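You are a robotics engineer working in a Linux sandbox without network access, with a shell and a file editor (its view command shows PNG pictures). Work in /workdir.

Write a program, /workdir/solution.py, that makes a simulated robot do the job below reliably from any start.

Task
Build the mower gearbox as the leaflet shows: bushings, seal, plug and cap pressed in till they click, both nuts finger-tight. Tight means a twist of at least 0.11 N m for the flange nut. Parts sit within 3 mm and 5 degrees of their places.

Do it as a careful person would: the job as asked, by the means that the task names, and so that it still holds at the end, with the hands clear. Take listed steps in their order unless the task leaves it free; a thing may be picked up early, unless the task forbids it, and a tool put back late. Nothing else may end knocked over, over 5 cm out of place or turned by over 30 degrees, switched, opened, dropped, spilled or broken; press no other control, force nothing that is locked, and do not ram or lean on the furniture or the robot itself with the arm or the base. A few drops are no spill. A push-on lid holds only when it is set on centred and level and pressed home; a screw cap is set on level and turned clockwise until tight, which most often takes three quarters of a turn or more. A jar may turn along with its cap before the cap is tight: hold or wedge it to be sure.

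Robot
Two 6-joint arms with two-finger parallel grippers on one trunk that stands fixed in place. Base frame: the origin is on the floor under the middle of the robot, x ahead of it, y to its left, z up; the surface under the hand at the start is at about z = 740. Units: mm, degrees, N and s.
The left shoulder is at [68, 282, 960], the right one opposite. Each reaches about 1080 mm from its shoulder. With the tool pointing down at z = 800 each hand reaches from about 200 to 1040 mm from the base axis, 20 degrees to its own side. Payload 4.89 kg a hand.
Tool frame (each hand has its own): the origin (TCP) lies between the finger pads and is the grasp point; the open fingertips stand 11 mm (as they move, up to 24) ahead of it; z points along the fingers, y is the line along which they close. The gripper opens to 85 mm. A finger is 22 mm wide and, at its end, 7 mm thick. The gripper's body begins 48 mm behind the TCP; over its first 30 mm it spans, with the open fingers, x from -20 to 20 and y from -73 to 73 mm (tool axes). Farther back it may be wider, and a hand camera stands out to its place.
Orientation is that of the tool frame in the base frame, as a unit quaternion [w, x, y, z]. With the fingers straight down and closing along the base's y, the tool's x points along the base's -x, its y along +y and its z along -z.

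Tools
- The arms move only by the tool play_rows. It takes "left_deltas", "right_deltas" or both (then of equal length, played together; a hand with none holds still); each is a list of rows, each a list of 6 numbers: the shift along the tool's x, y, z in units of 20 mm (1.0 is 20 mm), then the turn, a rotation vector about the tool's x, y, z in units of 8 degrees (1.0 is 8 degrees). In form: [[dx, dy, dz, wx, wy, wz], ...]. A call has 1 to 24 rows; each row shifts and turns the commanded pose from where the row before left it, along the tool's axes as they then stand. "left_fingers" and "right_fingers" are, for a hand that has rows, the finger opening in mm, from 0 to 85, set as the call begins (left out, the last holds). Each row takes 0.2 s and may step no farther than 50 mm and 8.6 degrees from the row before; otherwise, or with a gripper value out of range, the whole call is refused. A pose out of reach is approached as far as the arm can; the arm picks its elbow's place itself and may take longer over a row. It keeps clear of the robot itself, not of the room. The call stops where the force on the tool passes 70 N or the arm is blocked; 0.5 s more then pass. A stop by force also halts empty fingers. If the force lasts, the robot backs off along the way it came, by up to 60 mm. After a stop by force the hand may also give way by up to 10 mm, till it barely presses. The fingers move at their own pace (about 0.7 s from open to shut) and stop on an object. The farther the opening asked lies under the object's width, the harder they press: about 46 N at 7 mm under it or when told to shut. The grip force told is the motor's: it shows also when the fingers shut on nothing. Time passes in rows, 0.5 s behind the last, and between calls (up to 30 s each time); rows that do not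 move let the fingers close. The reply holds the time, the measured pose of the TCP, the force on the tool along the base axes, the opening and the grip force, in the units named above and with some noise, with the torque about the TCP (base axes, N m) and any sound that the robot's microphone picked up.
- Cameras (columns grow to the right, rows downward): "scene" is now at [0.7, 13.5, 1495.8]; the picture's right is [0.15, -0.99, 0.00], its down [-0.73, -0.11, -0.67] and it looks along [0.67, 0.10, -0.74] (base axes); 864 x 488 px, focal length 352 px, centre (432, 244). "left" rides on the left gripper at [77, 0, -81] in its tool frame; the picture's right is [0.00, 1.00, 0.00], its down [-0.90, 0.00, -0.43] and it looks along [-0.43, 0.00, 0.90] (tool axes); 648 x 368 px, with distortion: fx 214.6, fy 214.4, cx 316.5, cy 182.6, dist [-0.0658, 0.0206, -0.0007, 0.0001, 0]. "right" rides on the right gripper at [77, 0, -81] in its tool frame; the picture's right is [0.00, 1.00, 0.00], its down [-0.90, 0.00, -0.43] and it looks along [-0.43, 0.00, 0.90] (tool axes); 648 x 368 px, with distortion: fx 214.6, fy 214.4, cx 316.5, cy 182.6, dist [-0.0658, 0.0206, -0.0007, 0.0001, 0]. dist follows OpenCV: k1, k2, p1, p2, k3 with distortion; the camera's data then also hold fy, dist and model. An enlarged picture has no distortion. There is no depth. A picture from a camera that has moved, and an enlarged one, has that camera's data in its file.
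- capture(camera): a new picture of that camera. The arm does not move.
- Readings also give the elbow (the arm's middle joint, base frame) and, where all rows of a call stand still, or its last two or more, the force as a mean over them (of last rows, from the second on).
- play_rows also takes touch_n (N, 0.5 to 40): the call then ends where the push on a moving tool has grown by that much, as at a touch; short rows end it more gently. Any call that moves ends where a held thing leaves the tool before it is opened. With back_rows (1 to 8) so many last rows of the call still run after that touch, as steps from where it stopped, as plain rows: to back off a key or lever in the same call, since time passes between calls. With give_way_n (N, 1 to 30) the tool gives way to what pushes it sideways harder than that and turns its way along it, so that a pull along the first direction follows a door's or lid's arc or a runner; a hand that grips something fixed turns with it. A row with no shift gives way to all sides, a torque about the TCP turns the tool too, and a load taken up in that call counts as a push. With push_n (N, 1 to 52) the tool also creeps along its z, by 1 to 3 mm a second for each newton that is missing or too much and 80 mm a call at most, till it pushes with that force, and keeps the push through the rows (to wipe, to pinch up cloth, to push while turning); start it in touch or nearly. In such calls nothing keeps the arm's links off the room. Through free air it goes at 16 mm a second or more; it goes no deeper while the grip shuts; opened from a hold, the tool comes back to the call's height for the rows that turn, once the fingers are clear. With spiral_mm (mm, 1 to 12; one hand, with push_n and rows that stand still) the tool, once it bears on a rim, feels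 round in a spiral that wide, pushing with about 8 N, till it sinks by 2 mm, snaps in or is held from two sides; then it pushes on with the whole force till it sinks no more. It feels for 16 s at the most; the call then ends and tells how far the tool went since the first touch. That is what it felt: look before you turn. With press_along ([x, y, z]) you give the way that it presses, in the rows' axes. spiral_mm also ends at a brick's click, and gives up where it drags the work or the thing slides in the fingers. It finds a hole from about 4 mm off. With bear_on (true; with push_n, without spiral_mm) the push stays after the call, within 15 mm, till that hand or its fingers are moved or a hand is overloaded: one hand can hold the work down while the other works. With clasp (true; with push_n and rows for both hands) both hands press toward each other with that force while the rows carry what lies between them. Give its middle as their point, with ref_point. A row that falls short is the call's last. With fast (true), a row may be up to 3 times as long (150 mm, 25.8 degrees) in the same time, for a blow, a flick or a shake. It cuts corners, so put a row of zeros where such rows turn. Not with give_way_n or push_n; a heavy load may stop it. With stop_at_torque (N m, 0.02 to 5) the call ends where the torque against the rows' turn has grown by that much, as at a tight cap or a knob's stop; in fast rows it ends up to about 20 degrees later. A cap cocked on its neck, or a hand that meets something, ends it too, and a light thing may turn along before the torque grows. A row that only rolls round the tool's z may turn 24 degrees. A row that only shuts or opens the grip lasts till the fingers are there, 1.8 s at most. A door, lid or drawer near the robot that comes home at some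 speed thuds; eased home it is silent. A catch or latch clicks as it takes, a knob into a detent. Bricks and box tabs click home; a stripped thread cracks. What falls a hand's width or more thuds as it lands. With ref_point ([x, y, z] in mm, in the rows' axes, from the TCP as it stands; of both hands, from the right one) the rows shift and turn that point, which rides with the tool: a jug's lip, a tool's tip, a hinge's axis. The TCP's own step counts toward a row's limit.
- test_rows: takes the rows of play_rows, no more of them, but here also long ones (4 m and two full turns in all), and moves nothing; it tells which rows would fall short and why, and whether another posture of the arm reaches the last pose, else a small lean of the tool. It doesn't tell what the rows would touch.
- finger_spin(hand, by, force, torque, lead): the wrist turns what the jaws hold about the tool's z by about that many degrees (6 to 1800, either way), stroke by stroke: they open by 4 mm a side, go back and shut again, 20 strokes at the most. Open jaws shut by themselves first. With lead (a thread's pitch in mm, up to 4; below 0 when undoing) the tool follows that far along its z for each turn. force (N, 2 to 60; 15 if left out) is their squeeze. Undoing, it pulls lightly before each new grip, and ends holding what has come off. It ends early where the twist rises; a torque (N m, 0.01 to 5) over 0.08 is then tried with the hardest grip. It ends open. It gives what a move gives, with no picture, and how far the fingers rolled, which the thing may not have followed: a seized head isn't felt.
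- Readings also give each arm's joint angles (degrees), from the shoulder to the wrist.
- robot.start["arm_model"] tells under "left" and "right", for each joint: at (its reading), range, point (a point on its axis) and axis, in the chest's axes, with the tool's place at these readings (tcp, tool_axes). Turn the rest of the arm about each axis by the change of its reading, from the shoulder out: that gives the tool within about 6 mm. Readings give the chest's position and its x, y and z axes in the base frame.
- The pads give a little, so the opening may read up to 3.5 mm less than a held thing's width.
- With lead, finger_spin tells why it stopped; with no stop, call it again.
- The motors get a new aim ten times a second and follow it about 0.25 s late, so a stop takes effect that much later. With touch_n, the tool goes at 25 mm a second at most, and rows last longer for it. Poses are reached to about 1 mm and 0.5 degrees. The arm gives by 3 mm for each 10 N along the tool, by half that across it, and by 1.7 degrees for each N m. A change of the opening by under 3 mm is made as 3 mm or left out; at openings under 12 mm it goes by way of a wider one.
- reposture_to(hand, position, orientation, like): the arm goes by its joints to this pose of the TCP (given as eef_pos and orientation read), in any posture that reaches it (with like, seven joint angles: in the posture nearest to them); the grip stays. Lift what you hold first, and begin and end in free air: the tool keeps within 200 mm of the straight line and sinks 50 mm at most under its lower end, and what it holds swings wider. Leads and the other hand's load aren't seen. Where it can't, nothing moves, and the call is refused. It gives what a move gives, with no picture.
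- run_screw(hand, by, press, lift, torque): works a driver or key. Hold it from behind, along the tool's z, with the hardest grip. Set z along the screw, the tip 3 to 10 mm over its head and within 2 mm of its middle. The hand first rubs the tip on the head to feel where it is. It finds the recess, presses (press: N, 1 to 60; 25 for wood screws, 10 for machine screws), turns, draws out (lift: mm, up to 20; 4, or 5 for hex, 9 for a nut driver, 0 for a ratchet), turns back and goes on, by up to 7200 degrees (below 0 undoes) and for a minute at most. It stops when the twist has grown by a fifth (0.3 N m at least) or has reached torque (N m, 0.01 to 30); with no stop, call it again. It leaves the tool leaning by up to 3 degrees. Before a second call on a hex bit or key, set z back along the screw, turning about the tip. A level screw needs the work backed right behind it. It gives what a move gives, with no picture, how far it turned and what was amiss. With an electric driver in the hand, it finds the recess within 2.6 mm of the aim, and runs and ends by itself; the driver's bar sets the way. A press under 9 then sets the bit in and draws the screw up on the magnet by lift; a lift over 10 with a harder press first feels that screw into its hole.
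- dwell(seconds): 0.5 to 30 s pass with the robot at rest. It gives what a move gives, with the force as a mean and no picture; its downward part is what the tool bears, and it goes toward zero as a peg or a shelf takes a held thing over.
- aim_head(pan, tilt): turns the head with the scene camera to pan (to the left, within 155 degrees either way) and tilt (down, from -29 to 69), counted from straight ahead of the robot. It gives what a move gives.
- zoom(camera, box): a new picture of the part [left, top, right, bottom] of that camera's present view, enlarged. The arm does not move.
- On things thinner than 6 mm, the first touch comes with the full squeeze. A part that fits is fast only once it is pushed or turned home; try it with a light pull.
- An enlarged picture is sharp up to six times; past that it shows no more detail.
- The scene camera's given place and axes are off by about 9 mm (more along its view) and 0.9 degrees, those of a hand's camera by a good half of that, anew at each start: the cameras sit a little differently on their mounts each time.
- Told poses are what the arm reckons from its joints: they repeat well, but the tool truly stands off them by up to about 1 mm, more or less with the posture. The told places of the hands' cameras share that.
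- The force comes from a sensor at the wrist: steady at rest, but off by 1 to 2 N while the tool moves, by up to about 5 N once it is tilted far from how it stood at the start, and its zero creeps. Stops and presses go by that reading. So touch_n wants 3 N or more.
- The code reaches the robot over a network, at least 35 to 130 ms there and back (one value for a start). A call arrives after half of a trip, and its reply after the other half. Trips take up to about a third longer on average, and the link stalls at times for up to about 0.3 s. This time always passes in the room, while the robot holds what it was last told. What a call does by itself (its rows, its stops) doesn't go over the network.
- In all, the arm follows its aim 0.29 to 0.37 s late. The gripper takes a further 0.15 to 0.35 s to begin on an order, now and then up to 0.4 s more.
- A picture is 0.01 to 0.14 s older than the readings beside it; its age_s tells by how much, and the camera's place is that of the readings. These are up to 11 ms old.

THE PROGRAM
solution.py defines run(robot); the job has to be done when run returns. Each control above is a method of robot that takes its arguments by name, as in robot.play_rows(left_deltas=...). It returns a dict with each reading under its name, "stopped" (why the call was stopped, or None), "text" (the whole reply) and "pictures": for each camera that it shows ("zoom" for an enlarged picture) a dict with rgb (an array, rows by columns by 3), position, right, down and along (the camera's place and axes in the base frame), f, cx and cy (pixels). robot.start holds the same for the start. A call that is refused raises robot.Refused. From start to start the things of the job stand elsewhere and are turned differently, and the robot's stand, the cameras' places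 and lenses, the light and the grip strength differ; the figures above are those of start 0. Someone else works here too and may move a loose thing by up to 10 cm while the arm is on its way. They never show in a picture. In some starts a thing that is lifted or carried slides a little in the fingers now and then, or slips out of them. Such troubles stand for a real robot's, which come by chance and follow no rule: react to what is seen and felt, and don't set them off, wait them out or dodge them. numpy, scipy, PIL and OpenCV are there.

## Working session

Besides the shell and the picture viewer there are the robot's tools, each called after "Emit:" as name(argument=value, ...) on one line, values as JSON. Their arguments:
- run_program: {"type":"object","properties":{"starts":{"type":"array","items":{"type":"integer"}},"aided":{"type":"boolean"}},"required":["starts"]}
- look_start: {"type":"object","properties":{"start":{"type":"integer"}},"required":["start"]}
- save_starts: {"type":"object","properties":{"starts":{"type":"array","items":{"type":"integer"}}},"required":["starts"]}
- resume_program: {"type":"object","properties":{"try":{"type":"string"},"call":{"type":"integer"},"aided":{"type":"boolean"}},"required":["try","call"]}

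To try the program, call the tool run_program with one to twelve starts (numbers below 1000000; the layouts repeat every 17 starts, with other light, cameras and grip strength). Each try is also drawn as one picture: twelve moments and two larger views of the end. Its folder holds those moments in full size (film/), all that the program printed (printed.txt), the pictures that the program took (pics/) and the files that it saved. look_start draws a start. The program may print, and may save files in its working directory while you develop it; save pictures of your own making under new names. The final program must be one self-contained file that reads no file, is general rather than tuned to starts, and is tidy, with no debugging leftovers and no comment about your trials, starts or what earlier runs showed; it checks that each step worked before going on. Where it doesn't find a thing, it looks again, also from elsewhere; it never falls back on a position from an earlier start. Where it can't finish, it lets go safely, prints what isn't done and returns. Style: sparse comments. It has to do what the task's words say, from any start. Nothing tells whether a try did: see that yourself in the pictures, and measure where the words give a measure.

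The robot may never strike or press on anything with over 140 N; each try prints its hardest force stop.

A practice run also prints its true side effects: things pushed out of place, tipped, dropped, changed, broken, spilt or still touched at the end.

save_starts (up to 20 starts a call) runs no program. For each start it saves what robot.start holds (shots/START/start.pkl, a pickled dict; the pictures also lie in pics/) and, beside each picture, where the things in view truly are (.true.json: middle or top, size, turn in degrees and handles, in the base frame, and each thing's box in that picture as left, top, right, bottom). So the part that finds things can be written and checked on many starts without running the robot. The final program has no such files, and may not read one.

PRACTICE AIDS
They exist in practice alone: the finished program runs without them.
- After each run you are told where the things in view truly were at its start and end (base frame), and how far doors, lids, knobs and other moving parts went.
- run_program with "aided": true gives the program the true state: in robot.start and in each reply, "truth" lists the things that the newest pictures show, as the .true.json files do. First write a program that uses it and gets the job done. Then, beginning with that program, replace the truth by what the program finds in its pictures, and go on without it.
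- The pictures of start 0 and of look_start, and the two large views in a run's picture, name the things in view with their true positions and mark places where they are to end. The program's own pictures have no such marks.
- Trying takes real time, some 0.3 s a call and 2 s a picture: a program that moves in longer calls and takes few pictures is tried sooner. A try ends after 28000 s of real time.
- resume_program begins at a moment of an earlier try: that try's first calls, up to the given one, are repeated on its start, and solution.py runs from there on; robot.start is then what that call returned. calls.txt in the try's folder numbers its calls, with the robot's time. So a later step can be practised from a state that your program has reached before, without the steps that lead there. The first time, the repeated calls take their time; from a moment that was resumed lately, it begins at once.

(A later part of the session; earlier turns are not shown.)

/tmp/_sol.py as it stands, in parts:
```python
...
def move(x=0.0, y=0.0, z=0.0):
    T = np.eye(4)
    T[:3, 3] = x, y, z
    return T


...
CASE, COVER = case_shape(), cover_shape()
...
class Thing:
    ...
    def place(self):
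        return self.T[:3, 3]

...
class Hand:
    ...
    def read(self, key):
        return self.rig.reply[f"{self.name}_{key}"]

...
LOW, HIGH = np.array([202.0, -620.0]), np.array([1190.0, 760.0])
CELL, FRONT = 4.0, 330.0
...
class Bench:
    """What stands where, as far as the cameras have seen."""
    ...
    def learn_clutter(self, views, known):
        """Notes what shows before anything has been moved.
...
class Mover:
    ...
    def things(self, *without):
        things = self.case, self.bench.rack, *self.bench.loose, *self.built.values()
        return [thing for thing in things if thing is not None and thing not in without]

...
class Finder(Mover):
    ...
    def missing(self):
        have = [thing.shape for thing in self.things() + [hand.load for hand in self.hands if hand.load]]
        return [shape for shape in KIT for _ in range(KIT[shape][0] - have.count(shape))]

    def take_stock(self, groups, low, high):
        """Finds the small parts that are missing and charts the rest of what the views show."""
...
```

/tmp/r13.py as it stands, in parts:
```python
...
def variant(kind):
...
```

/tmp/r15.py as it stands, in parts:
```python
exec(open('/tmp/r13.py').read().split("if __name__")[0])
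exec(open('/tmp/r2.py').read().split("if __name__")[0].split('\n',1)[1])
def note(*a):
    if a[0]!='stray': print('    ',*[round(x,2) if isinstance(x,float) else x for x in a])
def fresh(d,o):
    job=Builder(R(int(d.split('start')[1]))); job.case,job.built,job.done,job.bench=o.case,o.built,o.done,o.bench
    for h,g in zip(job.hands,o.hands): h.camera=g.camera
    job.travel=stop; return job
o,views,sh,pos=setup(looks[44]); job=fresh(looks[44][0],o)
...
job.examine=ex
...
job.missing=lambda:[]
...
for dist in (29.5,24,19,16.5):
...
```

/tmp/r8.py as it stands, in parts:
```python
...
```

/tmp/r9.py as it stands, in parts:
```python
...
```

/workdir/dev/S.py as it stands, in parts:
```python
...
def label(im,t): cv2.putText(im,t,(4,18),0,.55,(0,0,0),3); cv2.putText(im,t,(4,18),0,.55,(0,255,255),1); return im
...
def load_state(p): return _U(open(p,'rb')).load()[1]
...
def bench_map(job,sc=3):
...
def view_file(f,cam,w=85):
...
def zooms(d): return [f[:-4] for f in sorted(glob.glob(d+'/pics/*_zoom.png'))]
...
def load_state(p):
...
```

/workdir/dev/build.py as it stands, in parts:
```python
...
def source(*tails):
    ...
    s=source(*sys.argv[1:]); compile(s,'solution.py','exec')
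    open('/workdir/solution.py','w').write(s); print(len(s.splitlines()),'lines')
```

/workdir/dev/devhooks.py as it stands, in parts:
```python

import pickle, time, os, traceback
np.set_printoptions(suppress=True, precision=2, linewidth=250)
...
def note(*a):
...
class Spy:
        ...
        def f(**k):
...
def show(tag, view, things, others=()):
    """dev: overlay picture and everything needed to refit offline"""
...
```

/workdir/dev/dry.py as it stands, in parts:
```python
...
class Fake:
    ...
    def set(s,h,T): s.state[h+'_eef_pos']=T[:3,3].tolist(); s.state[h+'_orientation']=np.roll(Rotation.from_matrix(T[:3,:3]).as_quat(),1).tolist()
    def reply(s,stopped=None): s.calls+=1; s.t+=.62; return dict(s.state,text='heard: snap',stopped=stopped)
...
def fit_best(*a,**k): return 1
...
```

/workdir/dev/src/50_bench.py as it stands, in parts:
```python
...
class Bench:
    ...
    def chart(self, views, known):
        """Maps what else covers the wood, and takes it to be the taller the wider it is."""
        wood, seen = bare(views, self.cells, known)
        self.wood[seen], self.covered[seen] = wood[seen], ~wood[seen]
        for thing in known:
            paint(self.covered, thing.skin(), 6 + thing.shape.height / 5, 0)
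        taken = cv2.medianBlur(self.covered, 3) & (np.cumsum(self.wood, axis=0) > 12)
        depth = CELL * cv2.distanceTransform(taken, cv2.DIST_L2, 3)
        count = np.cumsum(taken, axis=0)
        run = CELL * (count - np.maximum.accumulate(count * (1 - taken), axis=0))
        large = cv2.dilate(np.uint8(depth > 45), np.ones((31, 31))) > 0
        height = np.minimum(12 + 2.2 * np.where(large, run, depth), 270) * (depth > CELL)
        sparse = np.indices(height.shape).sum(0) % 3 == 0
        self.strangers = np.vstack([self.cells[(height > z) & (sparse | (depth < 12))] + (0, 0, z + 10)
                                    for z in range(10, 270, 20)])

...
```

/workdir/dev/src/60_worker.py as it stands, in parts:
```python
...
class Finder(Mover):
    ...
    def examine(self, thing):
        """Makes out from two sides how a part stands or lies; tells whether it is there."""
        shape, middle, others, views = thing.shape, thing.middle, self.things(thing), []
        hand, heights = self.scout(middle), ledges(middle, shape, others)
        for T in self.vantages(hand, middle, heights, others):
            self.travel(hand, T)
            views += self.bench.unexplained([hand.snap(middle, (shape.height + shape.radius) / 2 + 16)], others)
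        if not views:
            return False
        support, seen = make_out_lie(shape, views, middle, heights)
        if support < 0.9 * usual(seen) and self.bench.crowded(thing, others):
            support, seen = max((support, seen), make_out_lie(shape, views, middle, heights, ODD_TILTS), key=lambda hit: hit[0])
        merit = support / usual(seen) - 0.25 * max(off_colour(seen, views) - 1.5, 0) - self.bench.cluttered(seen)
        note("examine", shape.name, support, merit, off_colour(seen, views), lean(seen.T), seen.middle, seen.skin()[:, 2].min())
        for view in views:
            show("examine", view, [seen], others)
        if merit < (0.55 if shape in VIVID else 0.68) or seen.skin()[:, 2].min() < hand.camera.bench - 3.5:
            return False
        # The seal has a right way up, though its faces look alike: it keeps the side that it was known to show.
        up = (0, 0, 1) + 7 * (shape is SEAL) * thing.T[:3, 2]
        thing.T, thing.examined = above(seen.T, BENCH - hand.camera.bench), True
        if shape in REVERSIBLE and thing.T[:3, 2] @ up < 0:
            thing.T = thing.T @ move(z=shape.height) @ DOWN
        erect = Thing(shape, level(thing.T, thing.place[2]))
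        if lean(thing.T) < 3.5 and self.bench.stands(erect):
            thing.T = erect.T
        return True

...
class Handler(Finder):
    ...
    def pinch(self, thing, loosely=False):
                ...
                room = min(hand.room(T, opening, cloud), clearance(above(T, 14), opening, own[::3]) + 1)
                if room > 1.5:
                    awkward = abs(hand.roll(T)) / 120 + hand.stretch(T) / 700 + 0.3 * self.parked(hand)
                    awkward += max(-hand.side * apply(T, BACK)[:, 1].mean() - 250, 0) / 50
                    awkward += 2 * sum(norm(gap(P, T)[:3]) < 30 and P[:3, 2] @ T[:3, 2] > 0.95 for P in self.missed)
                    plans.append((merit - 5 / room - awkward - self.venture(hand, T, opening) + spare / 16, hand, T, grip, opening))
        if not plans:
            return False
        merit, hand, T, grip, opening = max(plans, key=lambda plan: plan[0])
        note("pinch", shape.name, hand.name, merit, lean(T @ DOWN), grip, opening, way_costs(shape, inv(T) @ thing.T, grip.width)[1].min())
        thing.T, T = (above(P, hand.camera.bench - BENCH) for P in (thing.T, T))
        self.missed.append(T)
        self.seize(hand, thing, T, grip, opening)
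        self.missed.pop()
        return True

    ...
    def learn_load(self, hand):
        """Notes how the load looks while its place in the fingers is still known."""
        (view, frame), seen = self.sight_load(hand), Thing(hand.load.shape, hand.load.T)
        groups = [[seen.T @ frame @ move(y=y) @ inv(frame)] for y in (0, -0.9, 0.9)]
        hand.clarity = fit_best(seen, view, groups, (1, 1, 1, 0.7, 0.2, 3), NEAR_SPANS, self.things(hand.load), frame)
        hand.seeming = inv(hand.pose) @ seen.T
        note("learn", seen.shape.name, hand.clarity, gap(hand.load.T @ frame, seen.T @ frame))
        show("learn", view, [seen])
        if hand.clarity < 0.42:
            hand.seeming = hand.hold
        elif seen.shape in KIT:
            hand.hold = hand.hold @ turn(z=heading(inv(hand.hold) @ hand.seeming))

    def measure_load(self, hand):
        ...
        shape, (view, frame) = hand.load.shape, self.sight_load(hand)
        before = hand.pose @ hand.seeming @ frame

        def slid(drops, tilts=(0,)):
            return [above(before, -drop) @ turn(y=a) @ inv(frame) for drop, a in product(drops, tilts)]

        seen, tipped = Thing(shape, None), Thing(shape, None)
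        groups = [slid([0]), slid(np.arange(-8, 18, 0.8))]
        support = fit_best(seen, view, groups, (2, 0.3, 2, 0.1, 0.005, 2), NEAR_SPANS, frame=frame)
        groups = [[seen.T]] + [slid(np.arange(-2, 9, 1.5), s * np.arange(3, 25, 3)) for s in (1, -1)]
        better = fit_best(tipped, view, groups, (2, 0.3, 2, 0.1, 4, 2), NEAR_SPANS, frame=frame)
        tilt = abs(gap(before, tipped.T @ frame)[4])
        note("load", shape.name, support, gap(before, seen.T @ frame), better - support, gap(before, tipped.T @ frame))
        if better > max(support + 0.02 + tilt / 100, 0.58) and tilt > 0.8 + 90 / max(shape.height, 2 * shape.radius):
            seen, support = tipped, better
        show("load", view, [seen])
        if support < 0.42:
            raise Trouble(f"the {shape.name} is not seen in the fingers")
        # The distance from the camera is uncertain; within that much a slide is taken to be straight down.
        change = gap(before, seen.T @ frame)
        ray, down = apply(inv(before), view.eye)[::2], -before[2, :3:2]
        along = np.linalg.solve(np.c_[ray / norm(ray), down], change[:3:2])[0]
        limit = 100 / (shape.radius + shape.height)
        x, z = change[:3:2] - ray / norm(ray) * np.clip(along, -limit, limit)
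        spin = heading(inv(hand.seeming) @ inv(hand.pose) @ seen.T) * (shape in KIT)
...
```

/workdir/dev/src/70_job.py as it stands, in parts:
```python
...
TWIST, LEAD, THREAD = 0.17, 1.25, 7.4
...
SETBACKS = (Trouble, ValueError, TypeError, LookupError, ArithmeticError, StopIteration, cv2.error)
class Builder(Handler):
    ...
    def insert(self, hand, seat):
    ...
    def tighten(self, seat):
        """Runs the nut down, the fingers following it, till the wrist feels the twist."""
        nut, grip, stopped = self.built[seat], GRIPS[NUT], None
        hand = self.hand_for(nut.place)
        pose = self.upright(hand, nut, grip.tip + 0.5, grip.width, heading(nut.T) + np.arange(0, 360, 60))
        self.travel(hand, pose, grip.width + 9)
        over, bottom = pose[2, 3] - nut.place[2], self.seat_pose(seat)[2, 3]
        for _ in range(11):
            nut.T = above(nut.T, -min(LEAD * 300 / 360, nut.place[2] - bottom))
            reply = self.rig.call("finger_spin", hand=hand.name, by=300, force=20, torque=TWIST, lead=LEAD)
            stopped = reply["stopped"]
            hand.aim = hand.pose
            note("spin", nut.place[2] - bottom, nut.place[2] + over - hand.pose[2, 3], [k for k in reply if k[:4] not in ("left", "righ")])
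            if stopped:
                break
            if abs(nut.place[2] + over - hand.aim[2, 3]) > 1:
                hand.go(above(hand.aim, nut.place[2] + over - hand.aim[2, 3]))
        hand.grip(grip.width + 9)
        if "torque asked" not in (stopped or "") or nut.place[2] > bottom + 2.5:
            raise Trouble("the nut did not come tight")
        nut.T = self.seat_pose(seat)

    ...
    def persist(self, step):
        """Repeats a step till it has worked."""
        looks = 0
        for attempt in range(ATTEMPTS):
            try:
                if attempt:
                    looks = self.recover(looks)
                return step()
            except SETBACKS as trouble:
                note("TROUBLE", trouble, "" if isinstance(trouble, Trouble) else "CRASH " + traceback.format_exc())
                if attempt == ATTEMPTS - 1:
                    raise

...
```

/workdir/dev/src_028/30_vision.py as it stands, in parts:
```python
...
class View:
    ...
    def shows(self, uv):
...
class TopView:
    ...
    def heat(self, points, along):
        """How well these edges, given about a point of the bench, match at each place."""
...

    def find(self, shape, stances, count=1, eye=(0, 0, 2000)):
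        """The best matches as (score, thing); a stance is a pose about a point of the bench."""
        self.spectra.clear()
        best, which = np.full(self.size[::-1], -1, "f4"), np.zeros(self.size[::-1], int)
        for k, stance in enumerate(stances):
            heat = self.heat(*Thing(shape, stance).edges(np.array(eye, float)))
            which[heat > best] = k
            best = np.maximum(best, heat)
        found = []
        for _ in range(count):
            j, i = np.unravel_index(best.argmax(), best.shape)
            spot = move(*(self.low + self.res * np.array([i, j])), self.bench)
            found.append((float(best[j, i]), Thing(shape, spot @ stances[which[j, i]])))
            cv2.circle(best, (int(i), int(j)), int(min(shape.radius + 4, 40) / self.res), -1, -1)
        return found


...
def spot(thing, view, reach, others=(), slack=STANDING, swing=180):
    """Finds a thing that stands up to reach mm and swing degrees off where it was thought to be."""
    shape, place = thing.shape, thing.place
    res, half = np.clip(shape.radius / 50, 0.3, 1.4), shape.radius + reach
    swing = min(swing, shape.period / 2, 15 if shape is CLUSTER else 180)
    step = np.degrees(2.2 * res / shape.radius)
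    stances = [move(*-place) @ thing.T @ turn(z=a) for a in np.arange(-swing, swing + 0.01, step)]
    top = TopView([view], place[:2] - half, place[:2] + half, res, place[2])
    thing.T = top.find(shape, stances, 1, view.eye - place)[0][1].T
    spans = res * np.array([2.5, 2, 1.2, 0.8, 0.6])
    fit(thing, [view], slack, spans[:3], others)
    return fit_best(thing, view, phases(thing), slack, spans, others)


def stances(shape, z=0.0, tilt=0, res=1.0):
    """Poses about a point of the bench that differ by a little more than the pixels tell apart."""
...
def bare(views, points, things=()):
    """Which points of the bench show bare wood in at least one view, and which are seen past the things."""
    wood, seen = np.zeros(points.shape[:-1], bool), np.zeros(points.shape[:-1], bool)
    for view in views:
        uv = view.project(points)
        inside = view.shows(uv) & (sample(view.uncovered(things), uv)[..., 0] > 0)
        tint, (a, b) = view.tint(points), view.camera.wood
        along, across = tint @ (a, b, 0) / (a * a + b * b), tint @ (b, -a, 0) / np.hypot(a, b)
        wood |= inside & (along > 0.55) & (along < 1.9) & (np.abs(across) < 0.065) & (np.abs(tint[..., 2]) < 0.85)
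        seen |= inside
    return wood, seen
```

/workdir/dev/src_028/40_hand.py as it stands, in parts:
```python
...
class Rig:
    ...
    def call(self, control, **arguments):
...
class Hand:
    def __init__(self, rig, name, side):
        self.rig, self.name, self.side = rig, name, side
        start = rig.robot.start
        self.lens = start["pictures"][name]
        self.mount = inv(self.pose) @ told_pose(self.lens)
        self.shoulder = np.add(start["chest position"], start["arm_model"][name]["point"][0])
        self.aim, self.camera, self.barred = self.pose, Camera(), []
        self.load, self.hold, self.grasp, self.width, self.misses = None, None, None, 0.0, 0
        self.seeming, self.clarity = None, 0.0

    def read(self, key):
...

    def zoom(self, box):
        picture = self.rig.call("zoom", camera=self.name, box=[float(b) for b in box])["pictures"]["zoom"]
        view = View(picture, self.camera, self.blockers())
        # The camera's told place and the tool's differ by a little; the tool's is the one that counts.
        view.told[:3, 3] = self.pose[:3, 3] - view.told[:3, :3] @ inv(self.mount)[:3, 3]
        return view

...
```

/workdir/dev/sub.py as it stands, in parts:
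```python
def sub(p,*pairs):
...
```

```bash
cd /workdir/dev; cat > /tmp/r16.py <<'EOF'
exec(open('/tmp/r13.py').read().split("if __name__")[0])
part=int(sys.argv[1]); new=Bench.marks; ims=[]
for s in list(range(101,113))[part::2]:
    d=f'/workdir/runs/028_start{s}'; row=[]
    z=sorted(zooms(d),key=lambda f:int(f.split('/')[-1].split('_')[0]))
    for kind,M in (('old',variant('old')),('new',new)):
        j=load_state(d+'/state_-1.pkl'); B=j.bench; saved=(len(B.spikes),int(B.sure.sum()))
        Bench.marks=M; B.sure[:]=0
        B.learn_clutter([view_file(f,j.hands[i%2].camera) for i,f in enumerate(z[:20])],j.things())
        row.append((kind,len(B.spikes),int(B.sure.sum()),round(float(np.median(B.clutter)),3)))
        im=bench_map(j,2)
        for p in B.spikes: ij=np.int32((p[:2]-LOW)/CELL*2+.5); cv2.circle(im,(im.shape[1]-1-int(ij[1]),im.shape[0]-1-int(ij[0])),2,(255,0,255),-1)
        cv2.imwrite(f'/tmp/m_{s}_{kind}.png',label(im,f'{s} {kind}'))
    print(s,saved,row,flush=True)
EOF
(timeout 500 python3 /tmp/r16.py 0 > /tmp/o0.txt 2>&1 &  timeout 500 python3 /tmp/r16.py 1 > /tmp/o1.txt 2>&1; wait); cat /tmp/o0.txt /tmp/o1.txt; timeout 200 python3 /tmp/r8.py; timeout 200 python3 /tmp/r9.py
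```

```text
101 (20610, 26478) [('old', 20515, 26478, 0.13), ('new', 20452, 26498, 0.085)]
103 (16297, 28285) [('old', 16231, 28291, 0.099), ('new', 15930, 28304, 0.056)]
105 (17806, 29629) [('old', 17696, 29630, 0.103), ('new', 17465, 29644, 0.049)]
107 (19096, 29155) [('old', 18982, 29156, 0.109), ('new', 18450, 29171, 0.052)]
109 (20560, 29881) [('old', 20470, 29884, 0.099), ('new', 20547, 29857, 0.047)]
111 (21593, 28164) [('old', 21509, 28164, 0.15), ('new', 21327, 28172, 0.086)]
102 (19920, 30820) [('old', 19880, 30820, 0.138), ('new', 19726, 30848, 0.082)]
104 (17530, 31247) [('old', 17181, 31255, 0.09), ('new', 16845, 31219, 0.061)]
106 (19177, 32244) [('old', 18978, 32244, 0.113), ('new', 18656, 32233, 0.082)]
108 (21054, 30344) [('old', 20977, 30343, 0.127), ('new', 21054, 30345, 0.067)]
110 (16188, 23657) [('old', 16202, 23657, 0.101), ('new', 16020, 23682, 0.072)]
112 (15485, 35506) [('old', 15475, 35487, 0.099), ('new', 15244, 35451, 0.072)]
== 79 in case [ 16.28 -48.75   7.49] axis [-0.83  0.52 -0.19] case hd -70
pinch False 1.3s
    pinch flange nut right -2.36 24.00 Grip(tip=np.float64(5.496338582603235), width=np.float32(18.572899), every=0, phase=0, x=np.float64(0.016105755114608655), y=np.float64(0.07769359519181407), squeeze=10) 34.57 11.63
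pinch planned 3.3s
tool in case [[ -0.04  -1.     0.02  16.2 ]
 [ -0.91   0.04   0.41 -60.41]
 [ -0.41   0.    -0.91  27.58]]
share 0.5454545454545454 [-11.11  -9.32  12.73] [ 7.86  9.29 32.33]
[array([-61.69, -40.12, 235.67]), array([  21.32, -127.03,  235.67])] 0.17383193969726562
== 82 in case [ -1.97 -48.83   7.71] axis [ 0.94 -0.28 -0.19] case hd -107
pinch False 1.4s
    pinch flange nut left -3.66 24.00 Grip(tip=np.float64(5.657676796689657), width=np.float32(16.350431), every=0, phase=0, x=np.float64(-0.009219567861975975), y=np.float64(0.09654892575554186), squeeze=10) 32.35 11.63
pinch planned 4.3s
tool in case [[ -0.03  -1.     0.01  -2.62]
 [ -0.91   0.03   0.41 -60.47]
 [ -0.41  -0.    -0.91  27.29]]
share 0.5191040843214756 [-12.85  -8.18  13.45] [ 6.04  8.18 31.09]
[array([-64.3 , -91.17, 231.47]), array([  50.55, -102.86,  231.48])] 0.22674059867858887
boss [578.96 219.14 817.  ] 179.99938351985185 False
    pinch oil seal left -9.88 56.00 Grip(tip=np.float64(2.3699653735793618), width=np.float32(24.176598), every=0, phase=0, x=np.float64(0.17473908412409855), y=np.float64(0.010630531936612897), squeeze=3.4) 40.18 11.82
pinch planned 2.4s
[90, 93, 87, 96, 99, 84] [34, 31, 37, 28, 25, 40]
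boss [596.  -50.  752.1] 89.99999999999999 False
    pinch oil seal right 4.28 40.00 Grip(tip=np.float64(4.283333289730535), width=np.float32(24.2), every=0, phase=0, x=np.float64(-0.47953921104772235), y=np.float64(0.0), squeeze=3.4) 40.20 1.19
pinch planned 1.1s
[15, 12, 18, 9, 21, 24] [35, 38, 32, 41, 29, 26]
bench [636. -36. 748.] 180.0 False
    pinch oil seal right -9.32 40.00 Grip(tip=np.float64(2.356757077000566), width=np.float32(24.166834), every=0, phase=0, x=np.float64(0.3001755779652058), y=np.float64(-0.30017557796518446), squeeze=3.4) 40.17 13.57
pinch planned 0.9s
[90, 93, 96, 99, 102, 105] [50, 47, 44, 41, 38, 35]
bench [596.  -50.  752.1] 89.99999999999999 False
    pinch oil seal right 4.36 40.00 Grip(tip=np.float64(4.283333289730535), width=np.float32(24.2), every=0, phase=0, x=np.float64(-0.47953921104772235), y=np.float64(0.0), squeeze=3.4) 40.20 0.88
pinch planned 1.1s
[12, 9, 15, 18, 6, 21] [38, 41, 35, 32, 44, 29]
[12, 24, 39, 57, 69] 1.0
```

```bash
cd /workdir/dev; cat sub.py; python3 - <<'EOF'
exec(open('/workdir/dev/sub.py').read())
sub('40_hand.py',("        self.seeming, self.clarity = None, 0.0\n","        self.seeming = None\n"))
sub('60_worker.py',
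 ("hand.clarity = fit_best(","support = fit_best("),
 ('note("learn", seen.shape.name, hand.clarity,','note("learn", seen.shape.name, support,'),
 ("if hand.clarity < 0.42:","if support < 0.42:"),
 ("        for view in views:\n            show(\"examine\", view, [seen], others)\n","        show(\"examine\", views[0], [seen], others); show(\"examine\", views[-1], [seen], others)\n"),
 ("        merit, hand, T, grip, opening = max(plans, key=lambda plan: plan[0])\n        note(\"pinch\", shape.name, hand.name, merit,","        _, hand, T, grip, opening = max(plans, key=lambda plan: plan[0])\n        note(\"pinch\", shape.name, hand.name, _,"))
sub('70_job.py',
 ("""            reply = self.rig.call("finger_spin", hand=hand.name, by=300, force=20, torque=TWIST, lead=LEAD)
            stopped = reply["stopped"]
""","""            stopped = self.rig.call("finger_spin", hand=hand.name, by=300, force=20, torque=TWIST, lead=LEAD)["stopped"]
"""),
 (""", [k for k in reply if k[:4] not in ("left", "righ")])""",")"),
 ("""            except SETBACKS as trouble:
                note("TROUBLE", trouble, "" if isinstance(trouble, Trouble) else "CRASH " + traceback.format_exc())
""","""            except SETBACKS:
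                note("TROUBLE", sys.exc_info()[1], "" if isinstance(sys.exc_info()[1], Trouble) else "CRASH " + traceback.format_exc())
"""))
EOF
sed -i 's/^import pickle, time, os, traceback/import pickle, time, os, sys, traceback/' devhooks.py
cat > final.py <<'EOF'
import re,ast,sys
sys.path.insert(0,'/workdir/dev')
from build import source
s=''.join(l for l in source().splitlines(True) if not re.match(r'\s*(note|show)\(',l))
s=re.sub(r'\n{4,}','\n\n\n',s)
s=re.sub(r'\n+(# -{20,})',r'\n\n\n\1',s)
assert not re.search(r'\b(note|show)\(',s)
tree=ast.parse(s)
out=sys.argv[1] if len(sys.argv)>1 else '/workdir/solution.py'
open(out,'w').write(s); print(len(s.splitlines()),'lines, longest',max(map(len,s.splitlines())))
# unused names
import builtins,collections
loads=collections.Counter(n.id for n in ast.walk(tree) if isinstance(n,ast.Name) and isinstance(n.ctx,ast.Load))
attrs=collections.Counter(n.attr for n in ast.walk(tree) if isinstance(n,ast.Attribute) and isinstance(n.ctx,ast.Load))
top=set()
for n in tree.body:
    if isinstance(n,(ast.FunctionDef,ast.ClassDef)): top.add(n.name)
    elif isinstance(n,(ast.Import,ast.ImportFrom)): top|={a.asname or a.name for a in n.names}
    elif isinstance(n,ast.Assign): top|={x.id for t in n.targets for x in ast.walk(t) if isinstance(x,ast.Name)}
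print('unused top',[t for t in top if not loads[t]])
print('unused methods',[f.name for c in tree.body if isinstance(c,ast.ClassDef) for f in c.body if isinstance(f,ast.FunctionDef) and not attrs[f.name] and f.name[:2]!='__'])
print('unread attrs',{n.attr for n in ast.walk(tree) if isinstance(n,ast.Attribute) and isinstance(n.ctx,ast.Store) and not attrs[n.attr]})
fs=[f for c in tree.body for f in (c.body if isinstance(c,ast.ClassDef) else [c]) if isinstance(f,ast.FunctionDef)]
for f in fs:
    st={n.id for n in ast.walk(f) if isinstance(n,ast.Name) and isinstance(n.ctx,ast.Store)}|{a.arg for n in ast.walk(f) if isinstance(n,ast.arguments) for a in n.args+[x for x in (n.vararg,n.kwarg) if x]}|{n.name for n in ast.walk(f) if isinstance(n,ast.FunctionDef) and n is not f}|{n.name for n in ast.walk(f) if isinstance(n,ast.ExceptHandler) and n.name}
    ld={n.id for n in ast.walk(f) if isinstance(n,ast.Name) and isinstance(n.ctx,ast.Load)}
    if st-ld-{'_','self'}: print('unused in',f.name,st-ld-{'_','self'})
    und={x for x in ld-st-top if not hasattr(builtins,x)}
    if und: print('UNDEFINED in',f.name,und)
    if st&top: print('shadows in',f.name,st&top)
EOF
python3 final.py /tmp/final.py; cat dry.py | head -60
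```

```text
def sub(p,*pairs):
    p='/workdir/dev/src/'+p if '/' not in p else p
    s=open(p).read()
    for a,b in pairs:
        assert s.count(a)==1,(p,a,s.count(a)); s=s.replace(a,b)
    open(p,'w').write(s)
def between(p,a,b,new):
    p='/workdir/dev/src/'+p if '/' not in p else p
    s=open(p).read(); assert s.count(a)==1,(p,a,s.count(a)); i=s.index(a); j=s.index(b,i+1) if b else len(s)
    open(p,'w').write(s[:i]+new+s[j:])
2234 lines, longest 135
unused top []
unused methods []
unread attrs set()
shadows in find {'stances', 'spot'}
shadows in spot {'stances'}
shadows in bare {'inside'}
UNDEFINED in go {'fingers'}
shadows in zoom {'box'}
shadows in chart {'run'}
UNDEFINED in look_at {'fingers'}
"""Dry run of the planner: no pictures, no physics."""
exec(open('/workdir/dev/S.py').read())
import os
VERB=False; LOGS=[]
def note(*a):
    LOGS.append(a)
    if VERB: print('     ',*[round(x,1) if isinstance(x,float) else x for x in a])
class Fake:
    class Refused(Exception): pass
    def __init__(s,n):
        s.start=pickle.load(open(f'/workdir/shots/{n}/start.pkl','rb')); s.t=0; s.obj={}; s.calls=0; s.state=dict(s.start); s.job=None; s.worst=[]; s.pics=0
    def pose(s,h):
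        T=move(*s.state[h+'_eef_pos']); T[:3,:3]=Rotation.from_quat(np.roll(s.state[h+'_orientation'],-1)).as_matrix(); return T
    def set(s,h,T): s.state[h+'_eef_pos']=T[:3,3].tolist(); s.state[h+'_orientation']=np.roll(Rotation.from_matrix(T[:3,:3]).as_quat(),1).tolist()
    def reply(s,stopped=None): s.calls+=1; s.t+=.62; return dict(s.state,text='heard: snap',stopped=stopped)
    def play_rows(s,**k):
        for hand in s.job.hands:
            h=hand.name
            if h+'_fingers' in k:
                w=k[h+'_fingers']; o=s.obj.get(h,0)
                if w>o+1: s.obj[h]=o=0
                s.state[h+'_gripper_width']=max(w,o)
            T=s.pose(h)
            for r in k.get(h+'_deltas',[]):
                v=np.array(r)*[20,20,20,8,8,8]; assert norm(v[:3])<=50 and norm(v[3:])<=8.6,v
                T=T@screw(v)
                if norm(v)>0: s.watch(hand,T)
            s.set(h,T)
        s.t+=.2*max(len(k.get(h+'_deltas',[])) for h in('left','right'))
        return s.reply()
    def watch(s,hand,T):
        job=s.job; p=T[:3,3]
        if hand.stretch(T)>812 or hand.stretch(T)<230 or abs(hand.roll(T))>172: s.worst.append(('reach',round(hand.stretch(T)),round(hand.roll(T)),s.tag))
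        if job.case is None: return
        others=[t for t in job.things(hand.load,*job.near)]
        cloud=np.vstack([s.leaflet]+[t.skin() for t in others if norm(t.place[:2]-p[:2])<330])
        c=clearance(T,s.state[hand.name+'_gripper_width'],cloud)
        if c<0.4: s.worst.append(('hit',round(c,1),s.tag,p.round().tolist()))
        if hand.load:
            L=T@hand.hold; q=apply(inv(L),cloud); sh=hand.load.shape
            if sh in KIT and norm(L[:2,3]-job.case.place[:2])>95 and ((norm(q[:,:2],axis=1)<sh.radius+2)&(q[:,2]>-3)&(q[:,2]<sh.height)).any(): s.worst.append(('load',s.tag,p.round().tolist()))
    def finger_spin(s,hand,**k): T=s.pose(hand); s.set(hand,above(T,-2)); s.t+=150; return s.reply('torque asked')
class NoView:
    blockers=[]
class Dry(Builder):
    near=()
    def inspect(s,hand,thing,yaw,fingers=None):
        s.look_at(hand,apply(thing.T,(0,0,min(thing.shape.height,50))),yaw,235,0,6*(thing.shape not in KIT),fingers); s.rig.robot.obj[hand.name]=0
    def measure_gearbox(s,hand): pass
    def measure_load(s,hand): pass
    def take(s,plan):
        s.near=(plan.thing,); s.want=plan.grip.width; super().take(plan); s.want=0; s.near=()
    def put_down(s,hand): s.near=(hand.load,); super().put_down(hand); s.near=()
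    def insert(s,hand,seat): s.near=(hand.load,); super().insert(hand,seat)
    def look_again(s,e): note('look again'); s.doubt=None
_grip=Hand.grip
def grip(h,o):
    job=h.rig.robot.job
    if getattr(job,'want',0) and o<job.want: h.rig.robot.obj[h.name]=job.want
    _grip(h,o)
```

```bash
cd /workdir/dev; python3 - <<'EOF'
exec(open('/workdir/dev/sub.py').read())
sub('30_vision.py',
 ("    def find(self, shape, stances, count=1,","    def find(self, shape, poses, count=1,"),
 ('"""The best matches as (score, thing); a stance is a pose about a point of the bench."""','"""The best matches as (score, thing); the poses are given about a point of the bench."""'),
 ("        for k, stance in enumerate(stances):\n            heat = self.heat(*Thing(shape, stance)","        for k, T in enumerate(poses):\n            heat = self.heat(*Thing(shape, T)"),
 ("""            spot = move(*(self.low + self.res * np.array([i, j])), self.bench)
            found.append((float(best[j, i]), Thing(shape, spot @ stances[which[j, i]])))""",
  """            place = move(*(self.low + self.res * np.array([i, j])), self.bench)
            found.append((float(best[j, i]), Thing(shape, place @ poses[which[j, i]])))"""),
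 ("    stances = [move(*-place) @ thing.T","    poses = [move(*-place) @ thing.T"),
 ("top.find(shape, stances, 1, view.eye - place)","top.find(shape, poses, 1, view.eye - place)"),
 ("        inside = view.shows(uv) & (sample","        shown = view.shows(uv) & (sample"),
 ("        wood |= inside & (along","        wood |= shown & (along"),
 ("        seen |= inside\n","        seen |= shown\n"))
sub('40_hand.py',("""    def zoom(self, box):
        picture = self.rig.call("zoom", camera=self.name, box=[float(b) for b in box])""","""    def zoom(self, window):
        picture = self.rig.call("zoom", camera=self.name, box=[float(b) for b in window])"""))
sub('50_bench.py',("        run = CELL * (count","        length = CELL * (count"),("np.where(large, run, depth)","np.where(large, length, depth)"))
EOF
python3 final.py /tmp/final.py; cat /tmp/r14.py; cat /tmp/r2.py | head -40; head -c 1500 /workdir/runs/028_start105/calls.txt; awk 'length>125' /tmp/final.py | wc -l
```

```text
2234 lines, longest 135
unused top ['run']
unused methods []
unread attrs set()
UNDEFINED in go {'fingers'}
UNDEFINED in look_at {'fingers'}
exec(open('/tmp/r2.py').read().split("if __name__")[0])
import random
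rng=np.random.default_rng(int(sys.argv[1])); N=[]
def note(*a): N.append(a)
def trial(f,perturb,true=None):
    v,things,others=load_view(f); seen=things[0]
    job=Builder(R(0)); hand=job.hands[0]; hand.camera=v.camera; hand.snap=lambda *a:v
    if seen.shape is COVER: job.case=Thing(CASE,above(seen.T,-24)); job.built={0:Thing(COVER,seen.T.copy())}
    else: job.case=Thing(CASE,seen.T.copy())
    job.bench.rack=next(t for t in others if t.shape is RACK)
    for k,t in enumerate(others):
        if t.shape in KIT and norm(t.place[:2]-seen.place[:2])<90 and t.place[2]>742.5: job.built[k+1]=t
    true=seen.T.copy() if true is None else true
    job.shift_gearbox(perturb(true)); t0=time.time(); N.clear()
    try: job.measure_gearbox(hand); r=gap(true,job.casting().T)
    except Trouble as e: r=np.full(6,np.nan)
    return r,[round(n[1],2) for n in N],time.time()-t0
if sys.argv[1]=='0':
    f='/workdir/runs/028_start110/v/110_case.pkl'; true=move(643.04,174.86,764.5)@turn(z=-15)
    print('110',trial(f,lambda T:move(634.54,159.77,764.5)@turn(z=-2.7),true))
fs=[]
for f in sorted(glob.glob('/workdir/runs/028_start10[1-9]/v/*_case.pkl')):
    if int(f.split('/')[-1][:3])>80: fs.append(f)
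random.seed(int(sys.argv[1])); random.shuffle(fs); n=0
for f in fs:
    if load_view(f)[1][0].shape is not COVER: continue
    s=STUDS[rng.integers(2)]; a=rng.uniform(4,32)
    r,sup,t=trial(f,lambda T:T@move(*s)@turn(z=a)@move(*-np.array(s)))
    print(f[-28:],'%.0f'%a,r[[0,1,5]],sup,'%.1fs'%t,flush=True); n+=1
    if n>=16: break
exec(open('/workdir/dev/S.py').read())
import re
class R:
    def __init__(s,n): s.start=pickle.load(open(f'/workdir/shots/{n%17}/start.pkl','rb'))
class Stop(Exception): pass
def stop(*a,**k): raise Stop()
def at(run,s,k,view,drop=()):
    d=f'/workdir/runs/{run}_start{s}'; o=load_state(f'{d}/state_{k}.pkl'); job=Builder(R(s))
    job.case,job.built,job.done,job.bench=o.case,o.built,o.done,o.bench
    for h,g in zip(job.hands,o.hands): h.camera=g.camera
    v,things,others=load_view(glob.glob(f'{d}/v/{view:03d}_*.pkl')[0]); t=things[0]
    t.T=above(t.T,BENCH-v.camera.bench)
    job.case=next(x for x in others if x.shape is CASE); job.bench.rack=next(x for x in others if x.shape is RACK)
    job.built={}; job.bench.loose=[x for x in others if x.shape not in (CASE,RACK)]+[t]
    job.bench.loose=[x for x in job.bench.loose if x is t or x.shape not in SLID_IN or not overlap(x,job.case)]; job.travel=stop
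    return job,t
def tr(f,*a):
    t0=time.time()
    try: r=f(*a)
    except Stop: r='planned'
    print(f.__name__,r,'%.1fs'%(time.time()-t0),flush=True)
if __name__=='__main__':
  for s,name in ((64,'bushing'),(65,'bushing'),(67,'bushing'),(69,'bushing'),(76,'bushing'),(68,'dowel'),(72,'dowel'),(71,'flange')):
    L=open(f'/workdir/runs/023_start{s}/log.txt').read().split('\n')
    i=next((i for i,l in enumerate(L) if 'cannot be stood up' in l),1360)
    j=next(j for j in range(i,len(L)) if L[j].startswith('EXAM') and name in L[j] and ' True ' in L[j] and 'true=[]' not in L[j])
    job,t=at('023',s,0,int(L[j-1].split()[1]))
    print('==',s,L[j][:110],'in case',apply(inv(job.case.T),t.middle),'axis',(inv(job.case.T)@t.T)[:3,2],'case hd %.0f'%heading(job.case.T))
    T=t.T.copy(); tr(job.pinch,t); t.T=T; tr(job.rake,t)
1 2.6 s play_rows
2 5.6 s play_rows
3 8.7 s play_rows
4 8.8 s zoom
5 8.9 s zoom
6 10.6 s play_rows
7 10.7 s zoom
8 10.8 s zoom
9 12.5 s play_rows
10 12.6 s zoom
11 12.7 s zoom
12 14.6 s play_rows
13 14.6 s zoom
14 14.7 s zoom
15 16.3 s play_rows
16 16.4 s zoom
17 16.6 s zoom
18 18.8 s play_rows
19 18.8 s zoom
20 18.9 s zoom
21 20.5 s play_rows
22 20.6 s zoom
23 20.6 s zoom
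24 22.4 s play_rows
25 22.5 s zoom
26 22.6 s zoom
27 24.4 s play_rows
28 24.4 s zoom
29 24.5 s zoom
30 26.3 s play_rows
31 26.3 s zoom
32 26.4 s zoom
33 32.8 s play_rows
34 37.2 s play_rows
35 37.2 s zoom
36 40.0 s play_rows
37 40.1 s zoom
38 42.7 s play_rows
39 42.7 s zoom
40 46.8 s play_rows
41 46.8 s zoom
42 48.4 s play_rows
43 48.5 s zoom
44 58.2 s play_rows
45 62.2 s play_rows
46 62.4 s zoom
47 65.2 s play_rows
48 65.2 s zoom
49 67.8 s play_rows
50 67.8 s zoom
51 71.9 s play_rows
52 71.9 s zoom
53 73.5 s play_rows
54 73.5 s zoom
55 102.5 s play_rows
56 105.9 s play_rows
57 105.9 s zoom
58 106.0 s zoom
59 107.5 s play_rows
60 107.6 s zoom
61 107.7 s zoom
62 109.5 s play_rows
63 109.5 s zoom
64 109.6 s zoom
65 111.4 s play_rows
66 111.4 s zoom
67 111.5 s zoom
68 113.3 s play_rows
69 113.3 s zoom
70 113.4 s zoom
71 115.6 s play_rows
72 115.6 s zoom
73 115.7 s zoom
74 117.5 s play_rows
75 117.5 s zoom
76 117.6 s zoom
77 119.5 s play_rows
78 119.6 s zoom
79 119.6 s zoom
80 121.4 s play_rows
81 121.5 s zoom
82 121.5 s zoom
83 123.1 s play_rows
84 123.2 s zoom
85 123.3 s zoom
86 128.4 s play_rows
87 132.6 s p11
```

```bash
cd /workdir/dev; (timeout 100 python3 /tmp/r14.py 0 2>&1 | head -6) & (timeout 200 python3 /tmp/r15.py 2>&1 | tail -12); wait; cat > /tmp/r17.py <<'EOF'
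# replay of the opening scan on saved pictures with the clean source
exec(open('/workdir/dev/S.py').read())
exec(compile(open('/tmp/final.py').read(),'/tmp/final.py','exec'))
d='/workdir/runs/028_start106'; j=load_state(d+'/state_-1.pkl')
z=sorted(zooms(d),key=lambda f:int(f.split('/')[-1].split('_')[0]))
G=[[view_file(f,j.hands[k].camera) for f in z[k:20:2]] for k in (0,1)]
old=[(t.shape.name,t.place.round().tolist()) for t in j.bench.loose]
j.bench.loose=[t for t in j.bench.loose if t.shape is COVER]; j.bench.clutter=None
j.take_stock(G,LOW,HIGH); j.bench.learn_clutter(sum(G,[]),j.things())
new=[(t.shape.name,t.place.round().tolist()) for t in j.bench.loose]
print(len(old),len(new),sorted(old)==sorted(new),j.missing())
EOF
timeout 300 python3 /tmp/r17.py
```

```text
110 (array([-0.29, -0.28, -0.  ,  0.  , -0.  ,  0.47]), [0.74, 0.73], 4.908197641372681)
/028_start101/v/089_case.pkl 12 [-0.   -0.01  0.01] [0.8, 0.81] 4.9s
/028_start106/v/123_case.pkl 5 [ 0.01 -0.   -0.  ] [0.73, 0.79] 5.5s
/028_start104/v/099_case.pkl 27 [ 0.   -0.01 -0.01] [0.72, 0.8] 4.8s
/028_start104/v/121_case.pkl 30 [-0.47 -0.02  0.  ] [0.5, 0.67] 9.6s
/028_start103/v/173_case.pkl 24 [0.01 0.   0.01] [0.48, 0.75] 5.6s
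19 152 False      plan output gear left 12.76 348.46 0 27.9 [798.    82.47 739.69]
fetch planned 11.9s
19 60 False      plan output gear left 12.76 348.46 0 27.9 [798.    82.47 739.69]
fetch planned 10.9s
19 -30 False      plan output gear left 12.76 348.46 0 27.9 [798.    82.47 739.69]
fetch planned 11.4s
16.5 152 False      plan output gear left 12.76 348.46 0 27.9 [798.    82.47 739.69]
fetch planned 12.7s
16.5 60 False      plan output gear left 12.76 348.46 0 27.9 [798.    82.47 739.69]
fetch planned 11.2s
16.5 -30 False      plan output gear left 12.76 348.46 0 27.9 [798.    82.47 739.69]
fetch planned 12.1s
16 16 False []
```

```bash
cd /workdir/dev; echo 'for a,b in zip(sorted(old),sorted(new)): print(a,b)' >> /tmp/r17.py; timeout 300 python3 /tmp/r17.py; rm -rf src_029; cp -r src src_029; python3 final.py
```

```text
16 16 False []
('bushing', [542.0, -88.0, 740.0]) ('bushing', [542.0, -88.0, 741.0])
('bushing', [618.0, 211.0, 740.0]) ('bushing', [618.0, 211.0, 741.0])
('bushing', [649.0, 119.0, 740.0]) ('bushing', [649.0, 119.0, 741.0])
('cluster gear', [546.0, 55.0, 740.0]) ('cluster gear', [546.0, 55.0, 741.0])
('cover', [671.0, -353.0, 740.0]) ('cover', [671.0, -353.0, 740.0])
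('dowel pin', [792.0, -42.0, 740.0]) ('dowel pin', [792.0, -42.0, 741.0])
('dowel pin', [877.0, 22.0, 740.0]) ('dowel pin', [877.0, 22.0, 741.0])
('flange nut', [464.0, -27.0, 740.0]) ('flange nut', [464.0, -27.0, 741.0])
('flange nut', [766.0, -365.0, 740.0]) ('flange nut', [766.0, -365.0, 741.0])
('idler shaft', [826.0, 216.0, 746.0]) ('idler shaft', [826.0, 216.0, 747.0])
('input shaft', [783.0, 92.0, 740.0]) ('input shaft', [783.0, 92.0, 741.0])
('oil seal', [775.0, -81.0, 740.0]) ('oil seal', [775.0, -81.0, 741.0])
('output gear', [889.0, 316.0, 740.0]) ('output gear', [889.0, 316.0, 741.0])
('pulley', [792.0, 11.0, 740.0]) ('pulley', [793.0, 11.0, 741.0])
('push cap', [839.0, -180.0, 740.0]) ('push cap', [839.0, -180.0, 741.0])
('vent plug', [632.0, -165.0, 740.0]) ('vent plug', [633.0, -165.0, 741.0])
2234 lines, longest 135
unused top ['run']
unused methods []
unread attrs set()
UNDEFINED in go {'fingers'}
UNDEFINED in look_at {'fingers'}
```

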